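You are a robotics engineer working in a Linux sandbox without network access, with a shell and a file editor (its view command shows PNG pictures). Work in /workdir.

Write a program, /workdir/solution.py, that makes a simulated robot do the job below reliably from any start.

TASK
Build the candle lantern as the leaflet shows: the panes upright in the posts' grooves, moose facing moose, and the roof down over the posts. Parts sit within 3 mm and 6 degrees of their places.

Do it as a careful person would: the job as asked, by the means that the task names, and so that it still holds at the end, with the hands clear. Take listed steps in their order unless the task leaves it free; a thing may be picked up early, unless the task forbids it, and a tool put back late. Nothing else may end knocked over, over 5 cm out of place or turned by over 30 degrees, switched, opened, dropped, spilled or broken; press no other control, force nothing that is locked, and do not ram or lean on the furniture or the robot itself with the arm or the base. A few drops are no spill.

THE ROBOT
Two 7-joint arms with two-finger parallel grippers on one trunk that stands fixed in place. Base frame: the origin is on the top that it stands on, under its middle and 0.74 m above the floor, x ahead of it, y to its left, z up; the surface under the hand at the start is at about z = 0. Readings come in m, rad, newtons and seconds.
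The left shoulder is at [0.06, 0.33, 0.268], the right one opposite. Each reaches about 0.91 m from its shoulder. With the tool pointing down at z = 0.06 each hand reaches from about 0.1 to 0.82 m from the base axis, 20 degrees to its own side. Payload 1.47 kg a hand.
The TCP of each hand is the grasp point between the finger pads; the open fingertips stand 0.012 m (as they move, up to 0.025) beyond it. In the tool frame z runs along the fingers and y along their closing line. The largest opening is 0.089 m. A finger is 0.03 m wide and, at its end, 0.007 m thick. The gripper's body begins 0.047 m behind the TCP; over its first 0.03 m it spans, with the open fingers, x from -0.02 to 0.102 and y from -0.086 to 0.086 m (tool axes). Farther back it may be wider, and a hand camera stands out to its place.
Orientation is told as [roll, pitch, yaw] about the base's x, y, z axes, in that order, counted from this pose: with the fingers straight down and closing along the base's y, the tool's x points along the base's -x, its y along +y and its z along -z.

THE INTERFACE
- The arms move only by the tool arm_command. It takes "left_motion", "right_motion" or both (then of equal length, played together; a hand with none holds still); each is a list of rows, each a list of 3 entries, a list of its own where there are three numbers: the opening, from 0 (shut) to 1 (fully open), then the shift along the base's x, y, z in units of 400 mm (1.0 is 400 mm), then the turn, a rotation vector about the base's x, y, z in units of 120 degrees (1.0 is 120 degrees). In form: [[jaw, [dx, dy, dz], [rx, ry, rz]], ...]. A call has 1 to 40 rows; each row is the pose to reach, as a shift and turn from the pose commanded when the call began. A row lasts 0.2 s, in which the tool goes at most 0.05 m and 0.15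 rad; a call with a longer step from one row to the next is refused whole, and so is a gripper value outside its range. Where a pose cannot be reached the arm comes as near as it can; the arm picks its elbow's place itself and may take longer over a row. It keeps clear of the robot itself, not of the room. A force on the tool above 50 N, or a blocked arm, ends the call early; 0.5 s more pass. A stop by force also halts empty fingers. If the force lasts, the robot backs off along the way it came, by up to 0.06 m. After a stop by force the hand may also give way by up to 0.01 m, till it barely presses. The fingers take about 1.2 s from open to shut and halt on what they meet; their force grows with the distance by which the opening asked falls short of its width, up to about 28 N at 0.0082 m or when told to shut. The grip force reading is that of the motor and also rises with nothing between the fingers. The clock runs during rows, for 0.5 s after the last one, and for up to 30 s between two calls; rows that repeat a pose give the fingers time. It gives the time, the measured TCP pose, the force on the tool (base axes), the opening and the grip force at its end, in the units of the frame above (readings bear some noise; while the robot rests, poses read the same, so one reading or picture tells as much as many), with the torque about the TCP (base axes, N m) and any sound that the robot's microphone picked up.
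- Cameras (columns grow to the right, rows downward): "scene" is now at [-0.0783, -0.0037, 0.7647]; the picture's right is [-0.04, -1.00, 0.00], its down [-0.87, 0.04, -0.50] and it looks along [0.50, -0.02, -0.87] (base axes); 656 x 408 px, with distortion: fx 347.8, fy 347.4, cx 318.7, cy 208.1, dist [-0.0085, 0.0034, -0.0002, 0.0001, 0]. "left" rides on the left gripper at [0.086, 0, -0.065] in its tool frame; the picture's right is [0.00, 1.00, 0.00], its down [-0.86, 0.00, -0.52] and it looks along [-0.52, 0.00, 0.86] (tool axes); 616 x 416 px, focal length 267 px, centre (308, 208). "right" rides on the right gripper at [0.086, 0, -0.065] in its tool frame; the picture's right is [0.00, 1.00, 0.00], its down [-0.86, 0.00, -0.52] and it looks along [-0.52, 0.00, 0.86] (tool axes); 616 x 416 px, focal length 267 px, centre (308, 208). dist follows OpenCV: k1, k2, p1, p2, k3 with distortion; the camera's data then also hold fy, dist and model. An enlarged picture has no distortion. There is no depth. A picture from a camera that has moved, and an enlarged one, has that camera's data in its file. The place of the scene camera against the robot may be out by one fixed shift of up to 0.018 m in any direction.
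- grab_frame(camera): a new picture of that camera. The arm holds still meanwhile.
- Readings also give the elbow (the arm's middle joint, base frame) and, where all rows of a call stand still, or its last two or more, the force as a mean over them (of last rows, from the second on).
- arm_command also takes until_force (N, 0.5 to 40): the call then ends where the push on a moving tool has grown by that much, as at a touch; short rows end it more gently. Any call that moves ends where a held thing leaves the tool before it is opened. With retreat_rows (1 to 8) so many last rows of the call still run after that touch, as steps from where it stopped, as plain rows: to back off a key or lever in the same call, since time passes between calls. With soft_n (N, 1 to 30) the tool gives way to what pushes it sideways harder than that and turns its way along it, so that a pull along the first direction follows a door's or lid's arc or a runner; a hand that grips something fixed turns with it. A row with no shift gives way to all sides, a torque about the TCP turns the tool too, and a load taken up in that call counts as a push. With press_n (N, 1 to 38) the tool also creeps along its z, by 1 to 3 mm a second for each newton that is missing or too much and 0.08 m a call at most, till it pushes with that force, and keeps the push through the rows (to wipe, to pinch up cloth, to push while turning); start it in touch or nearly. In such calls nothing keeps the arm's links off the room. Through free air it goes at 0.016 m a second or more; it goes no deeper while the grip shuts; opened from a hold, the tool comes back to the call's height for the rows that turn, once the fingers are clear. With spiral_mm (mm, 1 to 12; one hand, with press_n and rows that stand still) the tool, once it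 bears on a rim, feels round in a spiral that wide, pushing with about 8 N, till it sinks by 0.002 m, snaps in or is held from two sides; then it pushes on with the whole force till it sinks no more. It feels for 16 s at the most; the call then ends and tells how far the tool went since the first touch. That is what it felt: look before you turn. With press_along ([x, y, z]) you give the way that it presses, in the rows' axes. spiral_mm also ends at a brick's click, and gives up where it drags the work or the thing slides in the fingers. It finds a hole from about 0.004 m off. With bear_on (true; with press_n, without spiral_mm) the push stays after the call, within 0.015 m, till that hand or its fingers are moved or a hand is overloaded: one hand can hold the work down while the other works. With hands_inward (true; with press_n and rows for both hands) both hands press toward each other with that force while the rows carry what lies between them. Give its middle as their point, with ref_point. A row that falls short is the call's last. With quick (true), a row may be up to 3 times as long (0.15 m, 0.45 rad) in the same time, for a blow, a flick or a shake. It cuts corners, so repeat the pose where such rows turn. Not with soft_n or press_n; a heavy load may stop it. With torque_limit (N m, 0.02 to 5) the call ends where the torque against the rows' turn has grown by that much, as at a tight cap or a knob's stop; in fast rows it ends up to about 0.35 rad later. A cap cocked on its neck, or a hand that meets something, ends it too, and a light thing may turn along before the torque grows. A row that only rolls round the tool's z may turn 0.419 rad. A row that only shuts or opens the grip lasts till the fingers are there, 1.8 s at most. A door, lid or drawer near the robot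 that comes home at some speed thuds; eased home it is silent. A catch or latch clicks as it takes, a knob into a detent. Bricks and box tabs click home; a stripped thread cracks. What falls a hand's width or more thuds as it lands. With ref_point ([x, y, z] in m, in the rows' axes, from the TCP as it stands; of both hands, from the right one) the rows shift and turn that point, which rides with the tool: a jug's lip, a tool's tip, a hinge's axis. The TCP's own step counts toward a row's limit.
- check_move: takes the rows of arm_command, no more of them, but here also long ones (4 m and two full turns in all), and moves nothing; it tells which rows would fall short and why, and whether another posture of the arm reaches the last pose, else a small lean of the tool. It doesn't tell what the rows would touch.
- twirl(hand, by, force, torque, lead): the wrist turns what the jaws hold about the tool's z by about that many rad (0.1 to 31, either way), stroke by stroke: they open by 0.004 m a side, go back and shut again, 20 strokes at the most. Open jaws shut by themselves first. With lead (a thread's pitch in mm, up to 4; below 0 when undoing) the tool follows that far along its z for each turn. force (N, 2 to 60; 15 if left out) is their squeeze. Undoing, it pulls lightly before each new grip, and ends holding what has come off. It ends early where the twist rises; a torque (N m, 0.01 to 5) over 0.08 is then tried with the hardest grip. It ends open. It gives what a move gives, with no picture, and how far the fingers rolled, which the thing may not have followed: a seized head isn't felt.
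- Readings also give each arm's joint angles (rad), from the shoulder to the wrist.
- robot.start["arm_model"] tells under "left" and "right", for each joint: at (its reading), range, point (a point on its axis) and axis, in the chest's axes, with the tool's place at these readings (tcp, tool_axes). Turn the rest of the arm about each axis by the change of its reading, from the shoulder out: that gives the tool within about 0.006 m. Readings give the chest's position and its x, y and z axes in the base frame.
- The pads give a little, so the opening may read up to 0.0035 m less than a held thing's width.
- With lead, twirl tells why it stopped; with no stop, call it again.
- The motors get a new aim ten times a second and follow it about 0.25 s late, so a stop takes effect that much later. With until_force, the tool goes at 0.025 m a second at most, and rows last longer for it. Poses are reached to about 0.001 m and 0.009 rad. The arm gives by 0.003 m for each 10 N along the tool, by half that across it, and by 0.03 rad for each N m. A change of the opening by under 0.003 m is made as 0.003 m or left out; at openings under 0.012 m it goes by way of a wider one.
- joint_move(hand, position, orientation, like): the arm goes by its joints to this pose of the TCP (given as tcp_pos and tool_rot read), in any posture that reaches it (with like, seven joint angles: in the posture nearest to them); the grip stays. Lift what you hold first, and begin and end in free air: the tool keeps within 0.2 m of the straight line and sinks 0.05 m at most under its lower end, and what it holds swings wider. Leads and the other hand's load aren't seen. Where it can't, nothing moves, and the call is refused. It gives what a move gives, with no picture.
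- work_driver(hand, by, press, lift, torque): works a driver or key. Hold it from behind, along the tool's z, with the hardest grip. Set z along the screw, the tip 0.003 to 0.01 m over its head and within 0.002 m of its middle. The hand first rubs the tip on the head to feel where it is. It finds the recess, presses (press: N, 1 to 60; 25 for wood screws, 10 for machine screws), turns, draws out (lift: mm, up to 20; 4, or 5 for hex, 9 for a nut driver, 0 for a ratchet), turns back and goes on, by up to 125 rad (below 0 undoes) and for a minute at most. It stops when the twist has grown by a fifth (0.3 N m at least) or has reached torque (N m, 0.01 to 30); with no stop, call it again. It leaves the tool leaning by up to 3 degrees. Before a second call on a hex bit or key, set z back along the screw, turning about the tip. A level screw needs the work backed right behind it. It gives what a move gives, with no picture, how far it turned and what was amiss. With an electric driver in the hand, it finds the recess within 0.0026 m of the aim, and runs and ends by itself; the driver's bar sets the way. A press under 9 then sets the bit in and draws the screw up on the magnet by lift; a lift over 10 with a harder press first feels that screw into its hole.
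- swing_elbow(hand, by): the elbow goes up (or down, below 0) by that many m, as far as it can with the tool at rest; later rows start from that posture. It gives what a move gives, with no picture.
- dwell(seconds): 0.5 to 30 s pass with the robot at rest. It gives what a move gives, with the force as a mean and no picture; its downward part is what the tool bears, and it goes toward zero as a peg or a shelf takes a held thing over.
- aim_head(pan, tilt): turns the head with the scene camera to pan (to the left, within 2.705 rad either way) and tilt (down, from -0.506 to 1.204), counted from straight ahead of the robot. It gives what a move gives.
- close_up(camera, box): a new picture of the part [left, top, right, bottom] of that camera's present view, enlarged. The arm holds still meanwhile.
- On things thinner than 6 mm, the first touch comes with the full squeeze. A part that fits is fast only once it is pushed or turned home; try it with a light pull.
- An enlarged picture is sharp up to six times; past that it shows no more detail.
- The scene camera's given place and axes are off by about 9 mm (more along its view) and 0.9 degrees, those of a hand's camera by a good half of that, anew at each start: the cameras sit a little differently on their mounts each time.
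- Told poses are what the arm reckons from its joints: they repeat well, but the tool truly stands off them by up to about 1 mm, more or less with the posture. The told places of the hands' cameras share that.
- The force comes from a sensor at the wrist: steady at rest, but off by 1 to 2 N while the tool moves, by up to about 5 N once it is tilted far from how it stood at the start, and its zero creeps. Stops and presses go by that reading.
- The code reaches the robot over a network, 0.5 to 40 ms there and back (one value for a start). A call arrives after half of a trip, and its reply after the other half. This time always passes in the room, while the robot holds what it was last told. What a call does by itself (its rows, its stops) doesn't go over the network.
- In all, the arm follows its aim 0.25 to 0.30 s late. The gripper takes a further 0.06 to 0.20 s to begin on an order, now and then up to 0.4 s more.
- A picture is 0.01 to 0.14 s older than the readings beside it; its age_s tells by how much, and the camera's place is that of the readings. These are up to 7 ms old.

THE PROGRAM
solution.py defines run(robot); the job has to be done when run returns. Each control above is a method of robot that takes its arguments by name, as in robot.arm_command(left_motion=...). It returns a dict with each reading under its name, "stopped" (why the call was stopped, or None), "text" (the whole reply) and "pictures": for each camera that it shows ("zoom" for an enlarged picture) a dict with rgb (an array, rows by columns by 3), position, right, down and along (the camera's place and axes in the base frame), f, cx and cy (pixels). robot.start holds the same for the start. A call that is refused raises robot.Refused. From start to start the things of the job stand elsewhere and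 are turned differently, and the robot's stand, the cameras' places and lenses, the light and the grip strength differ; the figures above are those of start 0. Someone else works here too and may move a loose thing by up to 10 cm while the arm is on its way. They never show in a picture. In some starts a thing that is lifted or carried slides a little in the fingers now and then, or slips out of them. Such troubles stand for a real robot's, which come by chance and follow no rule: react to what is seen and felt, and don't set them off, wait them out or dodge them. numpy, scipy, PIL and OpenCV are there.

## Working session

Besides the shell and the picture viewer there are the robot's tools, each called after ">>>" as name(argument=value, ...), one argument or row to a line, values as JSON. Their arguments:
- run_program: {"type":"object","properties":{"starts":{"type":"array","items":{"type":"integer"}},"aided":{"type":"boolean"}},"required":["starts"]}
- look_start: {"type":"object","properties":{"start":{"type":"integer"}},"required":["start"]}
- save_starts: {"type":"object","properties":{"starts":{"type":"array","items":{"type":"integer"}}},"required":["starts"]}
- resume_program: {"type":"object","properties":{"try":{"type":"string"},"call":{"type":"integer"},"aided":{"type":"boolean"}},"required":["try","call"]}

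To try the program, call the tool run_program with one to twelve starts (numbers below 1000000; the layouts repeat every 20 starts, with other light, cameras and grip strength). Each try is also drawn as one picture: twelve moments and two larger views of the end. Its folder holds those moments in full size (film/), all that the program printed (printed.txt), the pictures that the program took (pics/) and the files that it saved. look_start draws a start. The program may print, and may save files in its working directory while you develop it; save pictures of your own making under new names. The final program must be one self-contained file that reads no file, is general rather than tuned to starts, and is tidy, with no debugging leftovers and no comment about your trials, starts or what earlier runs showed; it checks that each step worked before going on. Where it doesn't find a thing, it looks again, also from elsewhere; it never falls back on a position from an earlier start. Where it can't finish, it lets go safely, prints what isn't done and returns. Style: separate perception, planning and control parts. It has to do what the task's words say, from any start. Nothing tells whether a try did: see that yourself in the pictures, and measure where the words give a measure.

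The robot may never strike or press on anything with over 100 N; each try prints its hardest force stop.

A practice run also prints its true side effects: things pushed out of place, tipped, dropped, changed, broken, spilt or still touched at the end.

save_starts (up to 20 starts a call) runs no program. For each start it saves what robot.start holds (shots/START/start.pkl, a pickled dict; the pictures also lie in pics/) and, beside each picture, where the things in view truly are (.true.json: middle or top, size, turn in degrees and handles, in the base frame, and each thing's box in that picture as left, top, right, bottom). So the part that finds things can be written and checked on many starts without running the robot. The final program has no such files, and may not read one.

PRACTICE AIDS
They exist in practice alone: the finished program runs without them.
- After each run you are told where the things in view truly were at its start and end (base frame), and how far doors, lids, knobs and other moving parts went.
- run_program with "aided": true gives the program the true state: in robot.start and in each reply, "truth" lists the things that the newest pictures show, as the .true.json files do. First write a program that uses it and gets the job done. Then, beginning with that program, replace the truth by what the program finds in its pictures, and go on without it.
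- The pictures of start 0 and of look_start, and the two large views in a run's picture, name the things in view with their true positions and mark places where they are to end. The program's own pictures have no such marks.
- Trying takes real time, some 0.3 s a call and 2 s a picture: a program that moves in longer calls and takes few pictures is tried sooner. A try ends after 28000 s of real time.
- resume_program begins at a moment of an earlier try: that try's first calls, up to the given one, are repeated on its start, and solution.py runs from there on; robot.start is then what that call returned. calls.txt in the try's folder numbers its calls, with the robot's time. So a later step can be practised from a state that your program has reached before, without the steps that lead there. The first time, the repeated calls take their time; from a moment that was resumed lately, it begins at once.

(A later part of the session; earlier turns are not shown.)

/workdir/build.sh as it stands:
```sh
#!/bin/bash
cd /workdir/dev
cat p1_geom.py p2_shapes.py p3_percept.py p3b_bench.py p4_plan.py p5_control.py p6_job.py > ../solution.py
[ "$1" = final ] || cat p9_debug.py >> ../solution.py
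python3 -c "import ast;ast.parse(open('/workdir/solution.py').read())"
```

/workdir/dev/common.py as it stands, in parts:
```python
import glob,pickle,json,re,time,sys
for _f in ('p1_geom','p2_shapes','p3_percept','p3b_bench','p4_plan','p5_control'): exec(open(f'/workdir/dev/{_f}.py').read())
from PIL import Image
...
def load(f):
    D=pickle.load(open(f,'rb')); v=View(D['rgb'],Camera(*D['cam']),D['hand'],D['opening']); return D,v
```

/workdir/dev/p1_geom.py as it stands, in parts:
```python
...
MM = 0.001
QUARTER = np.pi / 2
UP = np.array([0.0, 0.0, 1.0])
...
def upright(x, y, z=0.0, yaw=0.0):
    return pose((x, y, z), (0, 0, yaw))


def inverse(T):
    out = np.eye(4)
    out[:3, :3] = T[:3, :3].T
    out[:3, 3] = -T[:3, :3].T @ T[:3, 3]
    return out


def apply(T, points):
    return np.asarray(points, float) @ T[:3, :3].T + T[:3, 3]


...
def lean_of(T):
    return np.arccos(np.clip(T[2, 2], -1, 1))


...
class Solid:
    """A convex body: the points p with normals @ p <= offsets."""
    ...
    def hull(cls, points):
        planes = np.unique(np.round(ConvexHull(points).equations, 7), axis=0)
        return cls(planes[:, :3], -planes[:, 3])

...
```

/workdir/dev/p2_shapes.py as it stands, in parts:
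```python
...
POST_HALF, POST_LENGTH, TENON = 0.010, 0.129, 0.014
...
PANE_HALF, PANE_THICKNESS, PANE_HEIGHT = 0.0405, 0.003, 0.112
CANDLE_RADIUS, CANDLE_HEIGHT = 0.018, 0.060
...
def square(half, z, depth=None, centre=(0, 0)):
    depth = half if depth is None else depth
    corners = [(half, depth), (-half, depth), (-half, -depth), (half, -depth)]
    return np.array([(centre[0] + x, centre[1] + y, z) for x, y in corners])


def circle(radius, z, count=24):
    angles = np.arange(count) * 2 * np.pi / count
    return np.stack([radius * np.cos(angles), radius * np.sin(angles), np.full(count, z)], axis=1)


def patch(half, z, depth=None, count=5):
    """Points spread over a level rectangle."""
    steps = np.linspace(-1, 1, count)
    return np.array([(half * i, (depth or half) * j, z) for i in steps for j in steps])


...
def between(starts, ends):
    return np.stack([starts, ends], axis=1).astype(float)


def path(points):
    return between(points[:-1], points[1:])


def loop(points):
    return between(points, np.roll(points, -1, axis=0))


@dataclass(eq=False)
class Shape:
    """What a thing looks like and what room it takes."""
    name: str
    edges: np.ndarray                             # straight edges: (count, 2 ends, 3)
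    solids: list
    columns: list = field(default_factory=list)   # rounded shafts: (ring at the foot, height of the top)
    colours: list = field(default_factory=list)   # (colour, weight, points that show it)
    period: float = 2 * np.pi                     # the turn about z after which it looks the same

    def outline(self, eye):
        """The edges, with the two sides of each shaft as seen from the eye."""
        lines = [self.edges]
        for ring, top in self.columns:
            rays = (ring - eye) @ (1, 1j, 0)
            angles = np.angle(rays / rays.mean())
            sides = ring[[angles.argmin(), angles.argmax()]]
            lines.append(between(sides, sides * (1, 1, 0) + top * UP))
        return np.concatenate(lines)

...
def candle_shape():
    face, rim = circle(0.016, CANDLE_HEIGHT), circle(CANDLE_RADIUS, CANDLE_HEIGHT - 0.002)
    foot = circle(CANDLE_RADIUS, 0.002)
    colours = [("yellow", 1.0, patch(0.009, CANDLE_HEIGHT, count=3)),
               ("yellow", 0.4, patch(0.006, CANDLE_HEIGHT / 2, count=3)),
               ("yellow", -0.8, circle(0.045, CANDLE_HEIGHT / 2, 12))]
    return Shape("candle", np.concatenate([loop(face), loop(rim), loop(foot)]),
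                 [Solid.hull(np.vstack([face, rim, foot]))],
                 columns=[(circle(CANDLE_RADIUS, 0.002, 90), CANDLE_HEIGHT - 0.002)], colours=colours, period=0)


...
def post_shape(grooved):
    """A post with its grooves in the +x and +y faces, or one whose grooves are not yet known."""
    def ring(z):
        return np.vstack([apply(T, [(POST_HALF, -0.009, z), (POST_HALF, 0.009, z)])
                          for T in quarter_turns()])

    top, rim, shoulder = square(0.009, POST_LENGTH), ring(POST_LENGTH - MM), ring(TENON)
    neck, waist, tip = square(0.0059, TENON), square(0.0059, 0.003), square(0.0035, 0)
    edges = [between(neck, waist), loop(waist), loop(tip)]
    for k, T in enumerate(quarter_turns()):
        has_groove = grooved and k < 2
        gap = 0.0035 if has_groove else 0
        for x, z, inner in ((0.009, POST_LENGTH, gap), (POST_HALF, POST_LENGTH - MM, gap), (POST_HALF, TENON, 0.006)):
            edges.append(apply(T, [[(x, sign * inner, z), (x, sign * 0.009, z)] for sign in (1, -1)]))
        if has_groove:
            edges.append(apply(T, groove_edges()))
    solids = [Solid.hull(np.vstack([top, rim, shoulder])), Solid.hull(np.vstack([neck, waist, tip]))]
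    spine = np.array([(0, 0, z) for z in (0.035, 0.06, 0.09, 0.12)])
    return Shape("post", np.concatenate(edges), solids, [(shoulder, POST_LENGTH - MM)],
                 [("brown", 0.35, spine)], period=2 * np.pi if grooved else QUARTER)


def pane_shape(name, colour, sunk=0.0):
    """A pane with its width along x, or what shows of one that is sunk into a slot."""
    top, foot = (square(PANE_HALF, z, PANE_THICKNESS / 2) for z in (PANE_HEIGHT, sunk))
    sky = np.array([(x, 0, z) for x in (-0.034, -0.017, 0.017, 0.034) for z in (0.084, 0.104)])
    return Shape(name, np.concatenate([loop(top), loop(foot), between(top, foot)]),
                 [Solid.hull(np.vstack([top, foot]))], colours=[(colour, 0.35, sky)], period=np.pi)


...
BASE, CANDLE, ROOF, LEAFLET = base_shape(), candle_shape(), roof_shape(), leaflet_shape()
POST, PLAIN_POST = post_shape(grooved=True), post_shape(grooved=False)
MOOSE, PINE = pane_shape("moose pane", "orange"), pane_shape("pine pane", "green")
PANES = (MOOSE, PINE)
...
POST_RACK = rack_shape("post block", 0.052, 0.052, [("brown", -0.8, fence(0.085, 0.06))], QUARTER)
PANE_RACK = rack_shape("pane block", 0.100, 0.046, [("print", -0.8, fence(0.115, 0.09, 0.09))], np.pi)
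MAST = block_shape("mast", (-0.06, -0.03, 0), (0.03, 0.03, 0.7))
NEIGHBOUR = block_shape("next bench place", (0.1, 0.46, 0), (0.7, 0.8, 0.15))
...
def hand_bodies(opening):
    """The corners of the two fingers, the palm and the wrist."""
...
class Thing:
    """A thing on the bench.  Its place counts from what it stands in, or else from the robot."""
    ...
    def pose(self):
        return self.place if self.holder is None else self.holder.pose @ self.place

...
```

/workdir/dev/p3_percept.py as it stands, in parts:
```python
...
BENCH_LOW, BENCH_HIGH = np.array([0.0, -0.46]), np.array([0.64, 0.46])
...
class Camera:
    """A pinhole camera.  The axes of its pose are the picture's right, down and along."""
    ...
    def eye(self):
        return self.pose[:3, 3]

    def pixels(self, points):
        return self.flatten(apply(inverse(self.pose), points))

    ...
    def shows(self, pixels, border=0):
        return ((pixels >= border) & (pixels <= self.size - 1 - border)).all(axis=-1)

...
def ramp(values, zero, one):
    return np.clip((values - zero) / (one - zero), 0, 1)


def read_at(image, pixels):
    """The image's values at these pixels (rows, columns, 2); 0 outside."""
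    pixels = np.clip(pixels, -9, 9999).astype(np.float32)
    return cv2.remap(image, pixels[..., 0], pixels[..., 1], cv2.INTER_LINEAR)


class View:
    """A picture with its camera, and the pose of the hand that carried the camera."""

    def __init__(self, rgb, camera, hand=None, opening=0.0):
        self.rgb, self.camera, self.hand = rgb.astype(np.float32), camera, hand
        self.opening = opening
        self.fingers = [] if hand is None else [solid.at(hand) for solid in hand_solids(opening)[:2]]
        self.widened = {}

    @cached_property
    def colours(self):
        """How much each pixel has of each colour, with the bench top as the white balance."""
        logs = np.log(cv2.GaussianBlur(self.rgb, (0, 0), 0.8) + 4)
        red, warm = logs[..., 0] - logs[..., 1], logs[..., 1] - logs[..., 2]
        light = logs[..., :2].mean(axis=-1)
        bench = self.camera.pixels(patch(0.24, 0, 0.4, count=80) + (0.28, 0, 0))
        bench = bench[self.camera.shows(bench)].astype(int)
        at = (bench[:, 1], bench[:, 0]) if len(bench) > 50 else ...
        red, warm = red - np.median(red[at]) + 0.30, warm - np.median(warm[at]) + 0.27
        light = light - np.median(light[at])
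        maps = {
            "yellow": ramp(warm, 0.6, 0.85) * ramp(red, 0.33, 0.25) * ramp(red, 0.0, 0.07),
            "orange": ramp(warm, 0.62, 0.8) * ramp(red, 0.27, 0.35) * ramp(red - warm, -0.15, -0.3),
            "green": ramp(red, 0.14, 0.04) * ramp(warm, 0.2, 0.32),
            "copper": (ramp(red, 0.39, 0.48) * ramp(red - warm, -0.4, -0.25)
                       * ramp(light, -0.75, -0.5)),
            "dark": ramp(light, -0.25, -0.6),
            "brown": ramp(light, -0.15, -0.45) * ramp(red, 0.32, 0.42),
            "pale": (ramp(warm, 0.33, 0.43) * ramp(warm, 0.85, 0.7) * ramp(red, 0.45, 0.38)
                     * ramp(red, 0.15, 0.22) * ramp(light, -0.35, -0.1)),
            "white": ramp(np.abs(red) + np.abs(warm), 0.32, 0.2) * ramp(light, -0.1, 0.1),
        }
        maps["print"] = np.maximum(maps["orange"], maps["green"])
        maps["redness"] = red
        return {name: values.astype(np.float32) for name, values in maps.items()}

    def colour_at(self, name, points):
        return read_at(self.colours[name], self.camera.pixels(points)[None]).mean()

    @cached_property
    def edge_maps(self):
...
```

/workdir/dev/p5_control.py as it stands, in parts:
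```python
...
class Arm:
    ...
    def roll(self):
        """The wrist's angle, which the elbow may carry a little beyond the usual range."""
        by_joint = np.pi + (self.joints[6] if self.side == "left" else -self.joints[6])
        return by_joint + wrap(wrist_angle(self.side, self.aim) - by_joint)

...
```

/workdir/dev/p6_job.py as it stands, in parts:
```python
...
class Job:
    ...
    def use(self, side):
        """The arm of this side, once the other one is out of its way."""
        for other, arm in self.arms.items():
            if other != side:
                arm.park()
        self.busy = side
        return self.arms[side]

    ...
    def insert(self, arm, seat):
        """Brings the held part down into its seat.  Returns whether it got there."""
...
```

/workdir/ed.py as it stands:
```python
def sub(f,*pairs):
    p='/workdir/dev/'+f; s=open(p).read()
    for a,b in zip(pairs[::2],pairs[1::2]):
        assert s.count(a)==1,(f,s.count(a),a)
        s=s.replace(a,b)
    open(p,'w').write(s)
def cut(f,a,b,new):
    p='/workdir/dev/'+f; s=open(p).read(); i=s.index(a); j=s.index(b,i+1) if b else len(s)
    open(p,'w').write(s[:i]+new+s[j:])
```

View /workdir/m1.png

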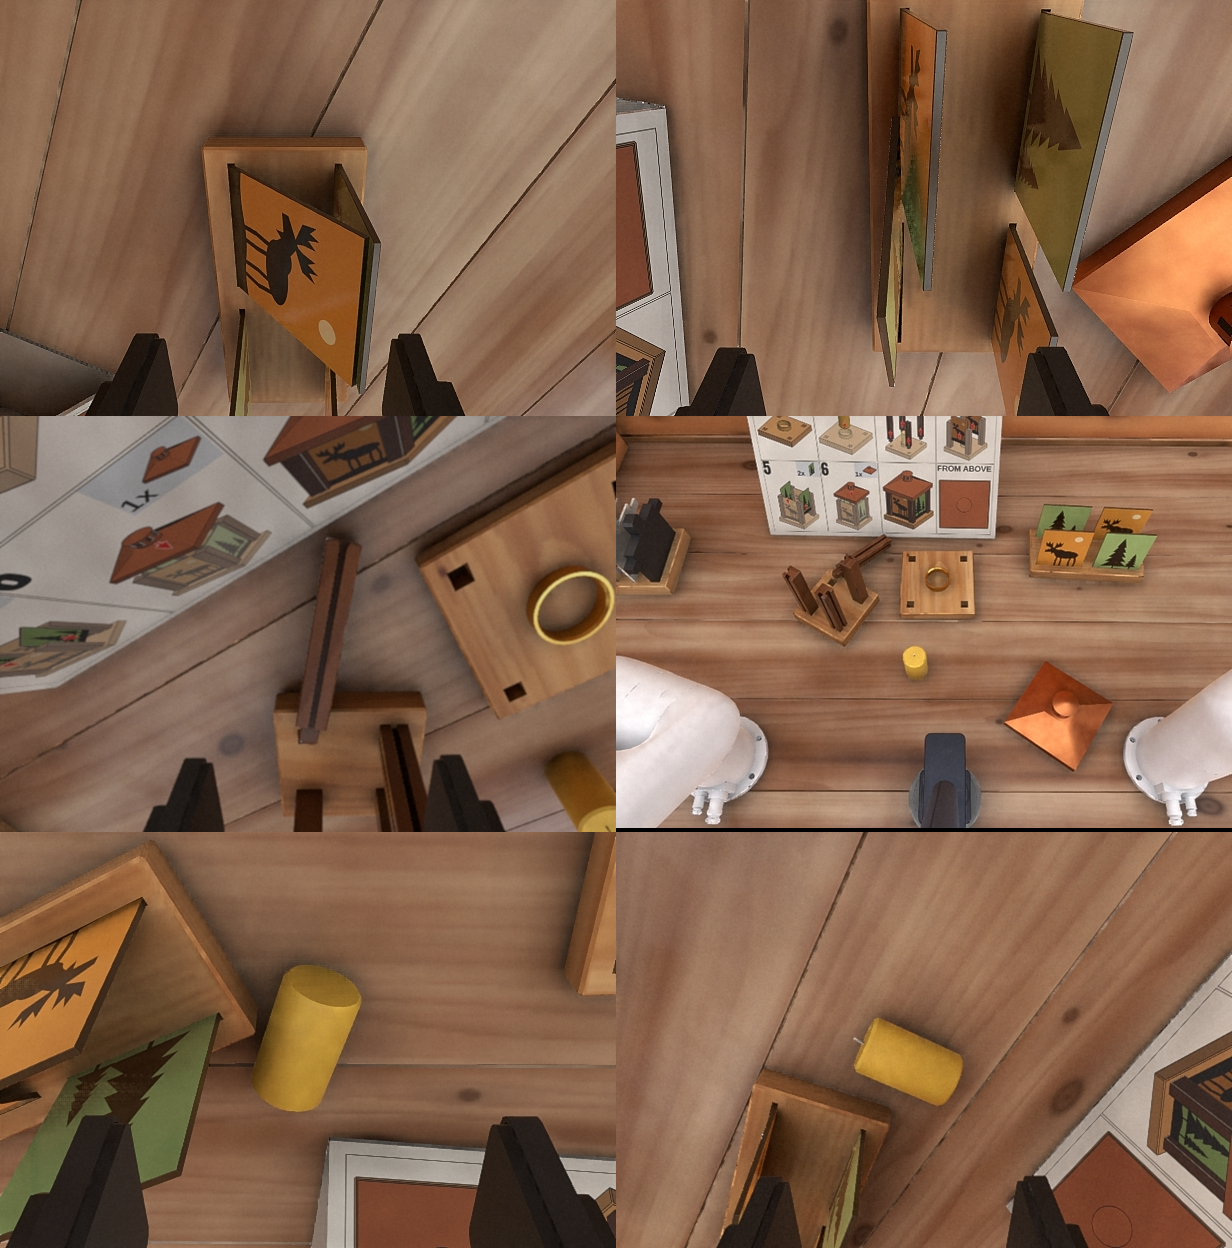

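```bash
cd /workdir; cp -r dev dev_bak_021; cat > /tmp/e.py <<'E'
import sys; sys.path.insert(0,'/workdir')
from ed import *
f='dev/p2_shapes.py'
sub(f,'''@dataclass(eq=False)
class Shape:''','''def mantle(colour, ring, low, high, step=0.011):
    """Patches on the sides of a prism: the colour, the middle, and the area as an outward vector."""
    def middles(length):
        count = max(1, round(length / step))
        return (np.arange(count) + 0.5) / count

    patches = []
    for corner, side in zip(ring, np.roll(ring, -1, axis=0) - ring):
        shares = list(itertools.product(middles(np.linalg.norm(side)), middles(high - low)))
        area = np.cross(side, UP) * (high - low) / len(shares)
        patches += [(colour, corner + along * side + (low + up * (high - low)) * UP, area) for along, up in shares]
    return patches


@dataclass(eq=False)
class Shape:''',
'''    period: float = 2 * np.pi                     # the turn about z after which it looks the same
''','''    period: float = 2 * np.pi                     # the turn about z after which it looks the same
    skin: list = field(default_factory=list)      # coloured patches, to find it by when it has fallen
    telltale: np.ndarray = None                   # edges that tell one end from the other
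''',
'''    @cached_property
    def radius(self):
        return np.linalg.norm(self.edges, axis=-1).max()
''','''    @cached_property
    def radius(self):
        return np.linalg.norm(self.edges, axis=-1).max()

    @cached_property
    def middle(self):
        return self.edges[..., 2].max() / 2 * UP
''',
'''    return Shape("candle", np.concatenate([loop(face), loop(rim), loop(foot)]),
                 [Solid.hull(np.vstack([face, rim, foot]))],
                 columns=[(circle(CANDLE_RADIUS, 0.002, 90), CANDLE_HEIGHT - 0.002)], colours=colours, period=0)
''','''    skin = mantle("yellow", circle(CANDLE_RADIUS, 0, 12), 0, CANDLE_HEIGHT)
    for z, outward in ((0, -UP), (CANDLE_HEIGHT, UP)):
        skin += [("yellow", point, outward * np.pi * CANDLE_RADIUS ** 2 / 8) for point in circle(0.012, z, 8)]
    wick = between(circle(0.0007, CANDLE_HEIGHT + 0.001, 4), circle(0.0007, CANDLE_HEIGHT + 0.006, 4))
    return Shape("candle", np.concatenate([loop(face), loop(rim), loop(foot)]),
                 [Solid.hull(np.vstack([face, rim, foot]))],
                 [(circle(CANDLE_RADIUS, 0.002, 90), CANDLE_HEIGHT - 0.002)], colours, 0, skin, wick)
''',
'''    return Shape("post", np.concatenate(edges), solids, [(shoulder, POST_LENGTH - MM)],
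                 [("brown", 0.35, spine)], period=2 * np.pi if grooved else QUARTER)
''','''    skin = mantle("brown", square(POST_HALF, 0), TENON, POST_LENGTH) + mantle("brown", square(0.0059, 0), 0, TENON)
    return Shape("post", np.concatenate(edges), solids, [(shoulder, POST_LENGTH - MM)], [("brown", 0.35, spine)],
                 2 * np.pi if grooved else QUARTER, skin, np.concatenate([edges[0], loop(shoulder)]))
''',
'''    return Shape(name, np.concatenate([loop(top), loop(foot), between(top, foot)]),
                 [Solid.hull(np.vstack([top, foot]))], colours=[(colour, 0.35, sky)], period=np.pi)
''','''    faces = np.array([(PANE_HALF, 0, 0), (-PANE_HALF, 0, 0)])
    bands = (("dark", 0, 0.014), (f"{colour} or dark", 0.014, 0.088), (colour, 0.088, PANE_HEIGHT))
    return Shape(name, np.concatenate([loop(top), loop(foot), between(top, foot)]),
                 [Solid.hull(np.vstack([top, foot]))], colours=[(colour, 0.35, sky)], period=np.pi,
                 skin=[patch for shade, low, high in bands for patch in mantle(shade, faces, low, high)])
''')
f='dev/p3_percept.py'
sub(f,'''        maps["redness"] = red
''','''        maps["redness"] = red
        maps.update({f"{name} or dark": np.maximum(maps[name], 0.7 * maps["dark"]) for name in ("orange", "green")})
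''',
'''    def colour_at(self, name, points):
        return read_at(self.colours[name], self.camera.pixels(points)[None]).mean()

''','')
E
python3 /tmp/e.py; grep -n colour_at dev/p*.py
cat > dev/p3a_hunt.py <<'E'


class Hunt:
    """Finds a fallen part in any pose: the pose in which its skin covers most of its colours, in
    all the views together.  What known things cover counts neither for nor against it."""

    def __init__(self, views, shape, things):
        self.views, self.shape, self.random = views, shape, np.random.default_rng(0)
        shades, points, areas = zip(*shape.skin)
        self.shades = sorted(set(shades))
        self.layers = np.array([self.shades.index(shade) for shade in shades])
        self.points = np.array(points) - shape.middle
        self.areas = np.array(areas) / (np.linalg.norm(areas, axis=1).sum() / 4)
        self.ranges = [view.camera.eye[2] / -view.camera.pose[2, 2] for view in views]
        self.maps = [self.evidence(view, things, far) for view, far in zip(views, self.ranges)]

    def evidence(self, view, things, far):
        covered = np.zeros(view.rgb.shape[:2], np.uint8)
        bodies = [thing.points() for thing in things]
        bodies += [] if view.hand is None else [apply(view.hand, body) for body in hand_bodies(view.opening)[:2]]
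        for body in bodies:
            ahead = body[apply(inverse(view.camera.pose), body)[:, 2] > 0.02]
            if len(ahead):
                cv2.fillConvexPoly(covered, cv2.convexHull(view.camera.pixels(ahead).astype(np.int32)), 1)
        pixel = far / view.camera.f
        free = 1 - cv2.dilate(covered, np.ones((2 * int(0.002 / pixel) + 1,) * 2))
        maps = [cv2.GaussianBlur((2 * view.colours[shade] - 1) * free, (0, 0), 0.0025 / pixel) for shade in self.shades]
        return np.pad(maps, ((0, 0), (1, 1), (1, 1)))

    def scores(self, turns, middles):
        turns = turns.as_matrix().transpose(0, 2, 1)
        points, areas = self.points @ turns + middles[:, None], self.areas @ turns
        total = 0
        for view, maps, far in zip(self.views, self.maps, self.ranges):
            rays = view.camera.eye - points
            shown = np.maximum((areas * rays).sum(axis=-1), 0) / np.linalg.norm(rays, axis=-1) ** 3 * far ** 2
            at = np.clip(view.camera.pixels(points) + 1.5, 0, view.camera.size + 1).astype(int)
            total += (shown * maps[self.layers, at[..., 1], at[..., 0]]).sum(axis=1)
        return total / len(self.views) - 1.5 * middles[:, 2]

    def grounded(self, turns, middles):
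        """The middles, lifted where the part would sink into the bench."""
        depth = (turns.as_matrix()[:, 2] @ (self.shape.middle - self.shape.skeleton).T).max(axis=1)
        return np.c_[middles[:, :2], np.maximum(middles[:, 2], depth)]

    def seeds(self, count):
        """Points over the bench that show the part's colour."""
        low, high = np.r_[BENCH_LOW - 0.05, 0], np.r_[BENCH_HIGH + 0.1, 0.07]
        points = self.random.uniform(low, high, (200000, 3))
        layer, weights = self.shades.index(self.shape.colours[0][0]), 0
        for view, maps in zip(self.views, self.maps):
            at = np.clip(view.camera.pixels(points) + 1.5, 0, view.camera.size + 1).astype(int)
            weights += maps[layer, at[:, 1], at[:, 0]]
        weights = np.maximum(weights, 0) ** 2 + 1e-9
        return self.random.choice(points, count, p=weights / weights.sum())

    def best(self, climbers=48, tries=30):
        """The score and the pose of the best of many that climb from random poses."""
        turns = Rotation.random(5000, random_state=self.random)
        middles = self.grounded(turns, self.seeds(len(turns)) + self.random.normal(0, 0.012, (len(turns), 3)))
        scores = self.scores(turns, middles)
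        for step in np.geomspace(0.014, 0.0006, 36):
            kept = np.argsort(-scores)[:climbers if step > 0.003 else climbers // 4]
            parents = np.repeat(kept, tries)
            changes = self.random.normal(0, step, (len(parents), 6)) * (self.random.random((len(parents), 6)) < 0.6)
            changes[::tries] = 0
            flips = np.zeros((len(parents), 3))
            flips[1::tries, 0], flips[2::tries, 1], flips[3::tries, 1] = np.pi, QUARTER, -QUARTER
            turns = turns[parents] * Rotation.from_rotvec(flips) * Rotation.from_rotvec(changes[:, 3:] / 0.035)
            middles = self.grounded(turns, middles[parents] + changes[:, :3])
            scores = self.scores(turns, middles)
            winners = np.arange(len(kept)) * tries + scores.reshape(-1, tries).argmax(axis=1)
            turns, middles, scores = turns[winners], middles[winners], scores[winners]
        k = scores.argmax()
        return float(scores[k]), pose(middles[k], turns[k].as_rotvec()) @ pose(-self.shape.middle)
E
sed -i "s/p3_percept.py p3b/p3_percept.py p3a_hunt.py p3b/" build.sh; sed -i "s/'p3_percept',/'p3_percept','p3a_hunt',/" dev/common.py
cat >> dev/common.py <<'E'
SH={s.name:s for s in (BASE,CANDLE,ROOF,LEAFLET,PLAIN_POST,MOOSE,PINE,POST_RACK,PANE_RACK,MAST,NEIGHBOUR)}
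def vw(d): return View(d['rgb'],Camera(*d['cam']),d.get('hand'),d.get('opening',0))
def wire(view,items,text=''):
    im=view.rgb.astype(np.uint8).copy()
    for shape,T,col in items:
        for a,b in view.camera.pixels(apply(T,shape.outline(apply(inverse(T),view.camera.eye)))): cv2.line(im,tuple(np.rint(a).astype(int)),tuple(np.rint(b).astype(int)),col,1)
        cv2.circle(im,tuple(np.rint(view.camera.pixels(T[:3,3])).astype(int)),4,col,-1)
    cv2.putText(im,text,(4,14),0,.45,(255,255,255),1); return im
E
cat > dev/t11.py <<'E'
exec(open('dev/common.py').read())
from multiprocessing import Pool
def one(f):
    D=pickle.load(open(f,'rb')); views=[vw(d) for d in D['views']]; shape=SH[D['name']]; t=D['truth']
    things=[Thing(SH[n],T) for n,T in D['known'] if n in SH and 'block' not in n and n!='base']
    out=f[5:-4]+' '+shape.name[:5]
    for vs in (views[:1],views):
        t0=time.time(); s,T=Hunt(vs,shape,things).best()
        out+=' | s%.2f'%s+(' d%s tilt %.0f/%.0f'%(((apply(T,shape.middle)-t['centre'])*1e3).round(0),np.degrees(lean_of(T)),t['tilt']) if t else '')+' %.0fs'%(time.time()-t0)
    return out
if __name__=='__main__':
    for o in Pool(8).map(one,sorted(sum([glob.glob(a) for a in sys.argv[1:]],[]))): print(o)
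E
nproc; OMP_NUM_THREADS=1 python3 dev/t11.py 'runs/022*/drop*.pkl'
```

```text
dev/p3_percept.py:97:    def colour_at(self, name, points):
2Traceback (most recent call last):
  File "/tmp/e.py", line 4, in <module>
    sub(f,'''@dataclass(eq=False)
    ~~~^^^^^^^^^^^^^^^^^^^^^^^^^^
    class Shape:''','''def mantle(colour, ring, low, high, step=0.011):
    ^^^^^^^^^^^^^^^^^^^^^^^^^^^^^^^^^^^^^^^^^^^^^^^^^^^^^^^^^^^^^^^^^^^
    ...<54 lines>...
                     skin=[patch for shade, low, high in bands for patch in mantle(shade, faces, low, high)])
                     ^^^^^^^^^^^^^^^^^^^^^^^^^^^^^^^^^^^^^^^^^^^^^^^^^^^^^^^^^^^^^^^^^^^^^^^^^^^^^^^^^^^^^^^^
    ''')
    ^^^^
  File "/workdir/ed.py", line 2, in sub
    p='/workdir/dev/'+f; s=open(p).read()
                           ~~~~^^^
FileNotFoundError: [Errno 2] No such file or directory: '/workdir/dev/dev/p2_shapes.py'
multiprocessing.pool.RemoteTraceback: 
"""
Traceback (most recent call last):
  File "/workdir/dev/t11.py", line 8, in one
    t0=time.time(); s,T=Hunt(vs,shape,things).best()
                        ~~~~^^^^^^^^^^^^^^^^^
  File "<string>", line 9, in __init__
AttributeError: 'Shape' object has no attribute 'skin'
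"""

The above exception was the direct cause of the following exception:

Traceback (most recent call last):
  File "/workdir/dev/t11.py", line 12, in <module>
    for o in Pool(8).map(one,sorted(sum([glob.glob(a) for a in sys.argv[1:]],[]))): print(o)
             ~~~~~~~~~~~^^^^^^^^^^^^^^^^^^^^^^^^^^^^^^^^^^^^^^^^^^^^^^^^^^^^^^^^^^
AttributeError: 'Shape' object has no attribute 'skin'
```

```bash
cd /workdir; cat ed.py; sed -i "s#f='dev/#f='#" /tmp/e.py; python3 /tmp/e.py; sed -i 's/Pool(8)/Pool(2)/' dev/t11.py; OMP_NUM_THREADS=1 python3 dev/t11.py 'runs/022*/drop*.pkl'
```

```text
def sub(f,*pairs):
    p='/workdir/dev/'+f; s=open(p).read()
    for a,b in zip(pairs[::2],pairs[1::2]):
        assert s.count(a)==1,(f,s.count(a),a)
        s=s.replace(a,b)
    open(p,'w').write(s)
def cut(f,a,b,new):
    p='/workdir/dev/'+f; s=open(p).read(); i=s.index(a); j=s.index(b,i+1) if b else len(s)
    open(p,'w').write(s[:i]+new+s[j:])
022_start0/drop0 post | s0.05 d[-269.  -61.  -60.] tilt 94/0 1s | s0.64 d[ 1. -2.  9.] tilt 1/0 1s
022_start0/drop1 moose | s0.11 d[ 45.   2. -56.] tilt 85/4 1s | s0.02 d[199. 175. -60.] tilt 90/4 2s
022_start1/drop0 post | s0.63 d[ 47.  27. -58.] tilt 88/0 0s | s0.82 d[ 0. -0.  0.] tilt 2/0 1s
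022_start1/drop1 moose | s0.02 d[ 11.  63. -67.] tilt 90/36 1s | s0.24 d[ 4. -1.  0.] tilt 33/36 2s
022_start1/drop2 candl | s-0.03 d[-411.  175.   -0.] tilt 90/90 1s | s0.06 d[-2.  1.  2.] tilt 90/90 2s
022_start2/drop0 post | s0.13 d[233. 138. -60.] tilt 90/0 0s | s0.56 d[-1.  1.  8.] tilt 3/0 1s
022_start2/drop1 pine  | s0.00 d[ 73. 108. -72.] tilt 90/56 1s | s0.00 d[277. 368. -72.] tilt 90/56 2s
022_start2/drop2 candl | s-0.03 d[-45.  37.  -0.] tilt 90/90 0s | s-0.01 d[31.  3.  0.] tilt 91/90 1s
022_start3/drop0 post | s0.53 d[ 26.  20. -59.] tilt 93/0 0s | s0.71 d[3. 0. 1.] tilt 1/0 1s
022_start3/drop1 moose | s0.16 d[ -3. 377. -56.] tilt 93/4 1s | s0.51 d[57.  9. 40.] tilt 44/4 2s
022_start4/drop0 post | s0.02 d[-298.  104.   -7.] tilt 83/102 0s | s0.49 d[ 0. -1. -9.] tilt 94/102 1s
022_start4/drop1 pine  | s0.43 d[ 43. -20. -59.] tilt 91/0 1s | s0.01 d[-35. 372. -63.] tilt 90/0 2s
022_start4/drop2 candl | s-0.03 d[200. 231.  -0.] tilt 90/90 0s | s0.09 d[-1.  1. 13.] tilt 11/90 1s
022_start5/drop0 post | s0.03 d[-263.   73.  -65.] tilt 90/0 0s | s0.60 d[2. 2. 2.] tilt 3/0 1s
022_start5/drop1 pine  | s0.48 d[ 14. -21. -48.] tilt 88/4 1s | s0.00 d[110. 790. -63.] tilt 90/4 2s
022_start5/drop2 candl | s-0.03 d[ 470. -173.   -0.] tilt 90/90 0s | s0.06 d[ 0. -3. 15.] tilt 32/90 1s
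022_start6/drop0 post | s0.01 d[ 398. -588.  -61.] tilt 86/0 0s | s0.55 d[-0.  0.  9.] tilt 3/0 1s
022_start6/drop1 pine  | s0.20 d[ 61. -12. -59.] tilt 86/2 1s | s0.01 d[206. 192. -63.] tilt 90/2 1s
022_start6/drop2 candl | s-0.03 d[493. 223.  -0.] tilt 90/90 0s | s-0.06 d[-4. -2. 14.] tilt 132/90 1s
022_start7/drop0 post | s0.10 d[ 34.  34. -53.] tilt 83/0 0s | s0.54 d[-2. -1. -1.] tilt 2/0 1s
022_start7/drop1 pine  | s0.02 d[255. 672. -68.] tilt 92/10 1s | s0.01 d[261. 673. -66.] tilt 90/10 2s
022_start7/drop2 candl | s-0.03 d[ 67. 603.  -0.] tilt 90/90 0s | s0.23 d[-3.  1.  1.] tilt 92/90 1s
022_start8/drop0 post | s0.06 d[343. 229. -59.] tilt 87/0 0s | s0.59 d[ 1. -3.  5.] tilt 2/0 1s
022_start8/drop1 moose | s0.00 d[ 46.  34. -63.] tilt 90/4 1s | s0.10 d[ 8.  1. -4.] tilt 176/4 2s
022_start8/drop2 candl | s-0.03 d[156. 575.  -0.] tilt 90/90 0s | s0.22 d[-2. -4. 13.] tilt 13/90 1s
022_start9/drop0 post | s0.06 d[359. 158. -61.] tilt 90/0 0s | s0.56 d[-2. -1. 16.] tilt 4/0 1s
022_start9/drop1 pine  | s0.01 d[ 46. -22. -63.] tilt 90/4 1s | s0.00 d[ 62. 219. -63.] tilt 90/4 2s
```

```bash
cd /workdir; cat > dev/t12.py <<'E'
exec(open('dev/common.py').read())
import matplotlib; matplotlib.use('Agg'); import matplotlib.pyplot as plt
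E
python3 -c "import matplotlib" ; cat > dev/t12.py <<'E'
exec(open('dev/common.py').read())
def feats(v):
    logs=np.log(cv2.GaussianBlur(v.rgb,(0,0),.8)+4); red,warm=logs[...,0]-logs[...,1],logs[...,1]-logs[...,2]; light=logs[...,:2].mean(-1)
    b=v.camera.pixels(patch(0.24,0,0.4,count=80)+(0.28,0,0)); b=b[v.camera.shows(b)].astype(int); at=(b[:,1],b[:,0])
    return np.dstack([red-np.median(red[at])+.3,warm-np.median(warm[at])+.27,light-np.median(light[at])]).astype(np.float32)
rows={}
for f in sorted(glob.glob('runs/022*/drop*.pkl')):
    D=pickle.load(open(f,'rb')); t=D['truth']; n=D['name']; c=np.array(t['centre'])
    for k,d in enumerate(D['views']):
        v=vw(d); F=feats(v)
        if n=='candle': P=c+np.random.normal(0,.005,(60,3))
        elif t['tilt']>5: continue
        elif n=='post': P=c+np.c_[np.zeros((60,2)),np.linspace(0,.05,60)]
        else: P=apply(upright(*c[:2],.006,np.radians(t['yaw'])),[(x,0,z) for x in np.linspace(-.035,.035,15) for z in (.095,.1,.105)])
        uv=v.camera.pixels(P); uv=uv[v.camera.shows(uv)]
        if len(uv): rows.setdefault((n,k>0),[]).append(np.median(read_at(F,uv[None])[0],0))
        rows.setdefault(('bench5-95',k>0),[]).append(np.percentile(F.reshape(-1,3),(10,90),axis=0).T.ravel())
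for k in sorted(rows):
    r=np.array(rows[k]); print(k); 
    if 'bench' in k[0]: print(np.median(r,0).round(2))
    else:
        for i in range(3): print('   ',np.sort(r[:,i]).round(2))
E
python3 dev/t12.py
```

```text
('bench5-95', False)
[ 0.03  0.4   0.02  0.44 -0.32  0.47]
('bench5-95', True)
[ 0.19  0.44  0.17  0.5  -0.66  0.28]
('candle', False)
    [0.19 0.2  0.2  0.21 0.22 0.22 0.24]
    [0.74 0.77 0.77 0.78 0.8  0.84 0.91]
    [0.39 0.42 0.42 0.45 0.47 0.51 0.51]
('candle', True)
    [0.23 0.23 0.24 0.24 0.25 0.25 0.25 0.26 0.26 0.26 0.26 0.26 0.27 0.29]
    [0.78 0.78 0.79 0.8  0.81 0.81 0.83 0.83 0.83 0.84 0.89 0.93 0.94 0.94]
    [0.28 0.3  0.35 0.36 0.37 0.37 0.37 0.38 0.4  0.4  0.4  0.42 0.44 0.44]
('moose pane', False)
    [0.38 0.4  0.41]
    [0.67 0.78 0.84]
    [0.06 0.15 0.34]
('moose pane', True)
    [0.42 0.42 0.43 0.48 0.62 0.74]
    [0.42 0.68 0.69 0.79 0.87 1.15]
    [-0.29 -0.15  0.02  0.13  0.16  0.43]
('pine pane', False)
    [-0.11 -0.11 -0.11 -0.08]
    [0.45 0.46 0.47 0.49]
    [-0.01  0.03  0.04  0.14]
('pine pane', True)
    [0.06 0.18 0.2  0.21 0.21 0.24 0.25 0.28]
    [0.29 0.43 0.48 0.68 0.69 0.69 0.71 0.77]
    [-0.45 -0.32 -0.31 -0.28 -0.2  -0.17 -0.06  0.23]
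('post', False)
    [0.49 0.5  0.5  0.52 0.52 0.59 0.6  0.61 0.62]
    [0.46 0.46 0.47 0.47 0.53 0.56 0.57 0.59 0.67]
    [-1.17 -1.04 -1.03 -1.03 -0.82 -0.7  -0.69 -0.63 -0.51]
('post', True)
    [0.51 0.54 0.55 0.55 0.55 0.56 0.56 0.56 0.56 0.59 0.59 0.6  0.61 0.62 0.65 0.68 0.7  0.72]
    [0.48 0.5  0.52 0.54 0.55 0.58 0.59 0.6  0.6  0.61 0.62 0.62 0.63 0.63 0.67 0.67 0.69 0.7 ]
    [-1.17 -1.08 -1.01 -0.98 -0.97 -0.97 -0.93 -0.91 -0.86 -0.84 -0.8  -0.79 -0.79 -0.76 -0.74 -0.72 -0.72 -0.72]Traceback (most recent call last):
  File "<string>", line 1, in <module>
    import matplotlib
ModuleNotFoundError: No module named 'matplotlib'
```

```bash
cd /workdir; cat > /tmp/e.py <<'E'
import sys; sys.path.insert(0,'/workdir')
from ed import *
sub('p3_percept.py','''        maps.update({f"{name} or dark": np.maximum(maps[name], 0.7 * maps["dark"]) for name in ("orange", "green")})
''','',
'''            "white": ramp(np.abs(red) + np.abs(warm), 0.32, 0.2) * ramp(light, -0.1, 0.1),
''','''            "white": ramp(np.abs(red) + np.abs(warm), 0.32, 0.2) * ramp(light, -0.1, 0.1),
            "wax": ramp(warm - red, 0.33, 0.45) * ramp(red, 0.42, 0.34) * ramp(red, 0.0, 0.1),
            "amber": ramp(warm, 0.55, 0.7) * ramp(red, 0.3, 0.38) * ramp(warm - red, 0.15, 0.28),
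            "leaf": ramp(warm - red, 0.25, 0.4) * ramp(red, 0.32, 0.24),
            "ink": ramp(light, -0.4, -0.7),
''')
sub('p2_shapes.py','def mantle(colour,','def mantle(tones,','the colour, the middle','the tones it may show, its middle','and the area','and its area','[(colour, corner +','[(tones, corner +',
'mantle("yellow",','mantle(("wax",),','[("yellow", point,','[(("wax",), point,',
'''    skin = mantle("brown", square(POST_HALF, 0), TENON, POST_LENGTH) + mantle("brown", square(0.0059, 0), 0, TENON)
''','''    skin = mantle(("ink",), square(POST_HALF, 0), TENON, POST_LENGTH) + mantle(("ink",), square(0.0059, 0), 0, TENON)
''',
'def pane_shape(name, colour, sunk=0.0):','def pane_shape(name, colour, tone=None, sunk=0.0):',
'''(("dark", 0, 0.014), (f"{colour} or dark", 0.014, 0.088), (colour, 0.088, PANE_HEIGHT))''','''(((tone,), 0.088, PANE_HEIGHT), ((tone, "ink"), 0.014, 0.088), (("ink",), 0, 0.014))''',
'for shade, low, high in bands for patch in mantle(shade,','for tones, low, high in bands for patch in mantle(tones,',
'pane_shape("moose pane", "orange"), pane_shape("pine pane", "green")','pane_shape("moose pane", "orange", "amber"), pane_shape("pine pane", "green", "leaf")')
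cut('p3a_hunt.py','    def __init__','    def scores','''    def __init__(self, views, shape, things):
        self.views, self.shape, self.random = views, shape, np.random.default_rng(0)
        tones, points, areas = zip(*shape.skin)
        kinds = list(dict.fromkeys(tones))
        self.layers = np.array([kinds.index(kind) for kind in tones])
        self.points = np.array(points) - shape.middle
        self.areas = np.array(areas) / (np.linalg.norm(areas, axis=1).sum() / 4)
        self.ranges = [view.camera.eye[2] / -view.camera.pose[2, 2] for view in views]
        self.maps = [np.pad([self.evidence(view, kind, things, view.camera.f / far) for kind in kinds],
                            ((0, 0), (1, 1), (1, 1))) for view, far in zip(views, self.ranges)]

    @staticmethod
    def evidence(view, tones, things, scale):
        """From 1 where a pixel shows the first of these tones to -1 where it shows none of them."""
        fingers = [] if view.hand is None else [apply(view.hand, body) for body in hand_bodies(view.opening)[:2]]
        hidden = view.covered_by(fingers + [thing.points() for thing in things], 0.002 * scale)
        layers = []
        for tone, most in zip(tones, (1.0, 0.4)):
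            alike = [thing.points() for thing in things
                     if not thing.shape.skin or any(tone in patch[0] for patch in thing.shape.skin)]
            layers.append(np.clip(2 * view.colours[tone] - 1, hidden - 1,
                                  most * (1 - view.covered_by(fingers + alike, 0.002 * scale))))
        return cv2.GaussianBlur(np.max(layers, axis=0), (0, 0), 0.0025 * scale)

''')
sub('p3a_hunt.py','layer, weights = self.shades.index(self.shape.colours[0][0]), 0','weights = 0','maps[layer,','maps[0,')
sub('p3_percept.py','''    @cached_property
    def edge_maps(self):''','''    def covered_by(self, bodies, margin):
        """1 for the pixels in or near the outlines of these sets of points, else 0."""
        covered = np.zeros(self.rgb.shape[:2], np.float32)
        for body in bodies:
            ahead = body[apply(inverse(self.camera.pose), body)[:, 2] > 0.02]
            if len(ahead):
                cv2.fillConvexPoly(covered, cv2.convexHull(self.camera.pixels(ahead).astype(np.int32)), 1)
        return cv2.dilate(covered, np.ones((2 * int(margin) + 1,) * 2))

    @cached_property
    def edge_maps(self):''')
E
python3 /tmp/e.py; OMP_NUM_THREADS=1 python3 dev/t11.py 'runs/022*/drop*.pkl' | sed 's/022_start//' | sort -k2,2
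```

```text
1/drop2 candl | s0.03 d[  17. -198.    2.] tilt 92/90 1s | s0.60 d[-1.  0.  1.] tilt 87/90 1s
2/drop2 candl | s0.06 d[-104. -368.    0.] tilt 90/90 0s | s0.67 d[-0. -0.  1.] tilt 93/90 1s
4/drop2 candl | s0.06 d[ 239. -328.    4.] tilt 82/90 0s | s0.58 d[-1.  1.  5.] tilt 100/90 1s
5/drop2 candl | s0.05 d[ 141. -632.    1.] tilt 88/90 1s | s0.49 d[-2. -0.  0.] tilt 90/90 1s
6/drop2 candl | s0.07 d[ 180. -485.    2.] tilt 94/90 0s | s0.35 d[-3.  0.  0.] tilt 90/90 1s
7/drop2 candl | s-0.03 d[ 67. 603.  -0.] tilt 90/90 0s | s0.74 d[-0.  0.  2.] tilt 94/90 1s
8/drop2 candl | s-0.03 d[156. 575.  -0.] tilt 90/90 0s | s0.63 d[ 0. -1.  9.] tilt 67/90 1s
0/drop1 moose | s0.19 d[ 73.  -8. -62.] tilt 89/4 1s | s-0.02 d[-57. -14. -22.] tilt 90/4 2s
1/drop1 moose | s0.01 d[  6.  66. -62.] tilt 91/36 1s | s0.62 d[ 2. -2.  2.] tilt 36/36 2s
3/drop1 moose | s0.10 d[-15. 367. -48.] tilt 92/4 1s | s0.36 d[50. 13. 28.] tilt 48/4 1s
8/drop1 moose | s0.00 d[ 46.  34. -63.] tilt 90/4 1s | s0.24 d[ 7. -1.  1.] tilt 174/4 2s
2/drop1 pine  | s0.01 d[  8. -59. -72.] tilt 90/56 1s | s0.34 d[ 10. -23. -12.] tilt 16/56 2s
4/drop1 pine  | s0.45 d[ 38. -18. -54.] tilt 91/0 1s | s0.33 d[-2. -0. -0.] tilt 2/0 1s
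5/drop1 pine  | s0.52 d[ 13. -20. -47.] tilt 87/4 1s | s0.59 d[2. 0. 2.] tilt 5/4 1s
6/drop1 pine  | s0.21 d[ 60. -11. -55.] tilt 91/2 1s | s0.35 d[-2.  0. -2.] tilt 2/2 2s
7/drop1 pine  | s0.00 d[ -53. -106.  -69.] tilt 90/10 1s | s0.40 d[ 2. -1.  3.] tilt 11/10 1s
9/drop1 pine  | s0.02 d[-35. -89. -63.] tilt 90/4 1s | s0.30 d[ 9.  3. -6.] tilt 10/4 2s
0/drop0 post | s0.00 d[291.  91. -65.] tilt 90/0 1s | s0.52 d[ 1. -1.  3.] tilt 1/0 1s
1/drop0 post | s0.45 d[ 10.   5. -10.] tilt 0/0 1s | s0.68 d[ 1.  0. -1.] tilt 1/0 1s
2/drop0 post | s-0.01 d[218.  88. -65.] tilt 90/0 1s | s0.39 d[-1.  4. -3.] tilt 0/0 1s
3/drop0 post | s0.24 d[ -8.  -5. -40.] tilt 62/0 1s | s0.50 d[3. 0. 0.] tilt 1/0 1s
4/drop0 post | s-0.01 d[323. 265. -14.] tilt 90/102 0s | s0.27 d[ 22. -12.  -5.] tilt 80/102 1s
5/drop0 post | s-0.01 d[-287.   -5.  -65.] tilt 90/0 0s | s0.42 d[ 1.  3. -2.] tilt 0/0 1s
6/drop0 post | s0.03 d[-331. -486.  -65.] tilt 90/0 0s | s0.45 d[-3. -2.  6.] tilt 2/0 1s
7/drop0 post | s0.01 d[246. 177. -62.] tilt 90/0 0s | s0.46 d[-2. -1. -1.] tilt 1/0 1s
8/drop0 post | s-0.00 d[356. 251. -65.] tilt 90/0 0s | s0.50 d[ 2. -3.  4.] tilt 2/0 1s
9/drop0 post | s-0.01 d[-208. -352.  -64.] tilt 90/0 0s | s0.37 d[0. 1. 2.] tilt 1/0 1s
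```

```bash
cd /workdir; sed -i "s/and n!='base'/and n not in('base','mast')/" dev/t11.py; OMP_NUM_THREADS=1 python3 dev/t11.py 'runs/022*/drop*.pkl' | sed 's/022_start//' | sort -k2,2
```

```text
1/drop2 candl | s0.75 d[-3.  1.  4.] tilt 98/90 0s | s0.85 d[-1.  0.  1.] tilt 93/90 1s
2/drop2 candl | s0.52 d[-10.  -0.   9.] tilt 69/90 0s | s0.85 d[-0.  0.  2.] tilt 92/90 1s
4/drop2 candl | s1.07 d[-3. -1.  7.] tilt 75/90 0s | s0.93 d[-1.  0.  2.] tilt 86/90 1s
5/drop2 candl | s0.96 d[-2. -1.  6.] tilt 80/90 0s | s0.80 d[-1.  0.  1.] tilt 89/90 1s
6/drop2 candl | s0.99 d[-8. -5. 15.] tilt 91/90 0s | s0.68 d[-3.  0.  1.] tilt 92/90 1s
7/drop2 candl | s0.86 d[-8.  2. 16.] tilt 17/90 0s | s1.03 d[1. 0. 1.] tilt 91/90 1s
8/drop2 candl | s0.97 d[-6.  2. 13.] tilt 126/90 0s | s0.94 d[-1.  0.  1.] tilt 90/90 1s
0/drop1 moose | s0.30 d[ 13.  -8. -27.] tilt 84/4 1s | s-0.02 d[-60. -15.  -6.] tilt 172/4 2s
1/drop1 moose | s-0.01 d[ -5.  62. -49.] tilt 97/36 1s | s0.62 d[ 2. -1.  1.] tilt 37/36 2s
3/drop1 moose | s0.63 d[ 40. -14. -39.] tilt 87/4 1s | s0.50 d[ 0.  1. -6.] tilt 1/4 2s
8/drop1 moose | s0.56 d[ 48.  -9. -45.] tilt 76/4 1s | s0.43 d[ 7. -1. -0.] tilt 176/4 2s
2/drop1 pine  | s0.73 d[ 21. -13. -53.] tilt 76/56 1s | s0.58 d[ 0. -0. -1.] tilt 55/56 2s
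4/drop1 pine  | s0.65 d[ 17. -10. -42.] tilt 74/0 1s | s0.26 d[-18.   0.   4.] tilt 18/0 2s
5/drop1 pine  | s0.51 d[ 12. -18. -45.] tilt 88/4 1s | s0.59 d[1. 0. 1.] tilt 4/4 3s
6/drop1 pine  | s0.71 d[ -4.   1. -18.] tilt 41/2 1s | s0.53 d[-1. -0. -0.] tilt 2/2 1s
7/drop1 pine  | s0.62 d[ 3. -2. -5.] tilt 12/10 1s | s0.63 d[ 1. -1.  0.] tilt 10/10 2s
9/drop1 pine  | s0.79 d[-17.   5.  -6.] tilt 50/4 1s | s0.57 d[ 1.  1. -1.] tilt 2/4 2s
0/drop0 post | s1.71 d[-380. -262.   55.] tilt 82/0 0s | s0.47 d[-360. -261.  -50.] tilt 81/0 1s
1/drop0 post | s1.47 d[-398. -284.   48.] tilt 82/0 0s | s0.68 d[ 1. -0.  1.] tilt 2/0 1s
2/drop0 post | s2.01 d[-441. -225.   69.] tilt 65/0 0s | s0.54 d[-435. -225.   23.] tilt 83/0 1s
3/drop0 post | s2.27 d[-275. -260.   52.] tilt 94/0 0s | s0.63 d[-275. -260.   43.] tilt 100/0 1s
4/drop0 post | s1.93 d[-404. -155.  108.] tilt 84/102 1s | s0.53 d[-388. -153.   30.] tilt 79/102 1s
5/drop0 post | s1.81 d[-393. -170.   54.] tilt 83/0 0s | s0.51 d[-378. -171.  -15.] tilt 79/0 1s
6/drop0 post | s1.92 d[-419. -279.   54.] tilt 80/0 0s | s0.53 d[-403. -276.  -27.] tilt 79/0 1s
7/drop0 post | s2.10 d[-328. -311.   25.] tilt 90/0 0s | s0.60 d[-326. -307.    8.] tilt 96/0 1s
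8/drop0 post | s1.77 d[-280. -250.   50.] tilt 78/0 0s | s0.60 d[-1. -0.  0.] tilt 1/0 1s
9/drop0 post | s1.74 d[-323. -197.   52.] tilt 79/0 0s | s0.49 d[-304. -195.  -51.] tilt 80/0 1s
```

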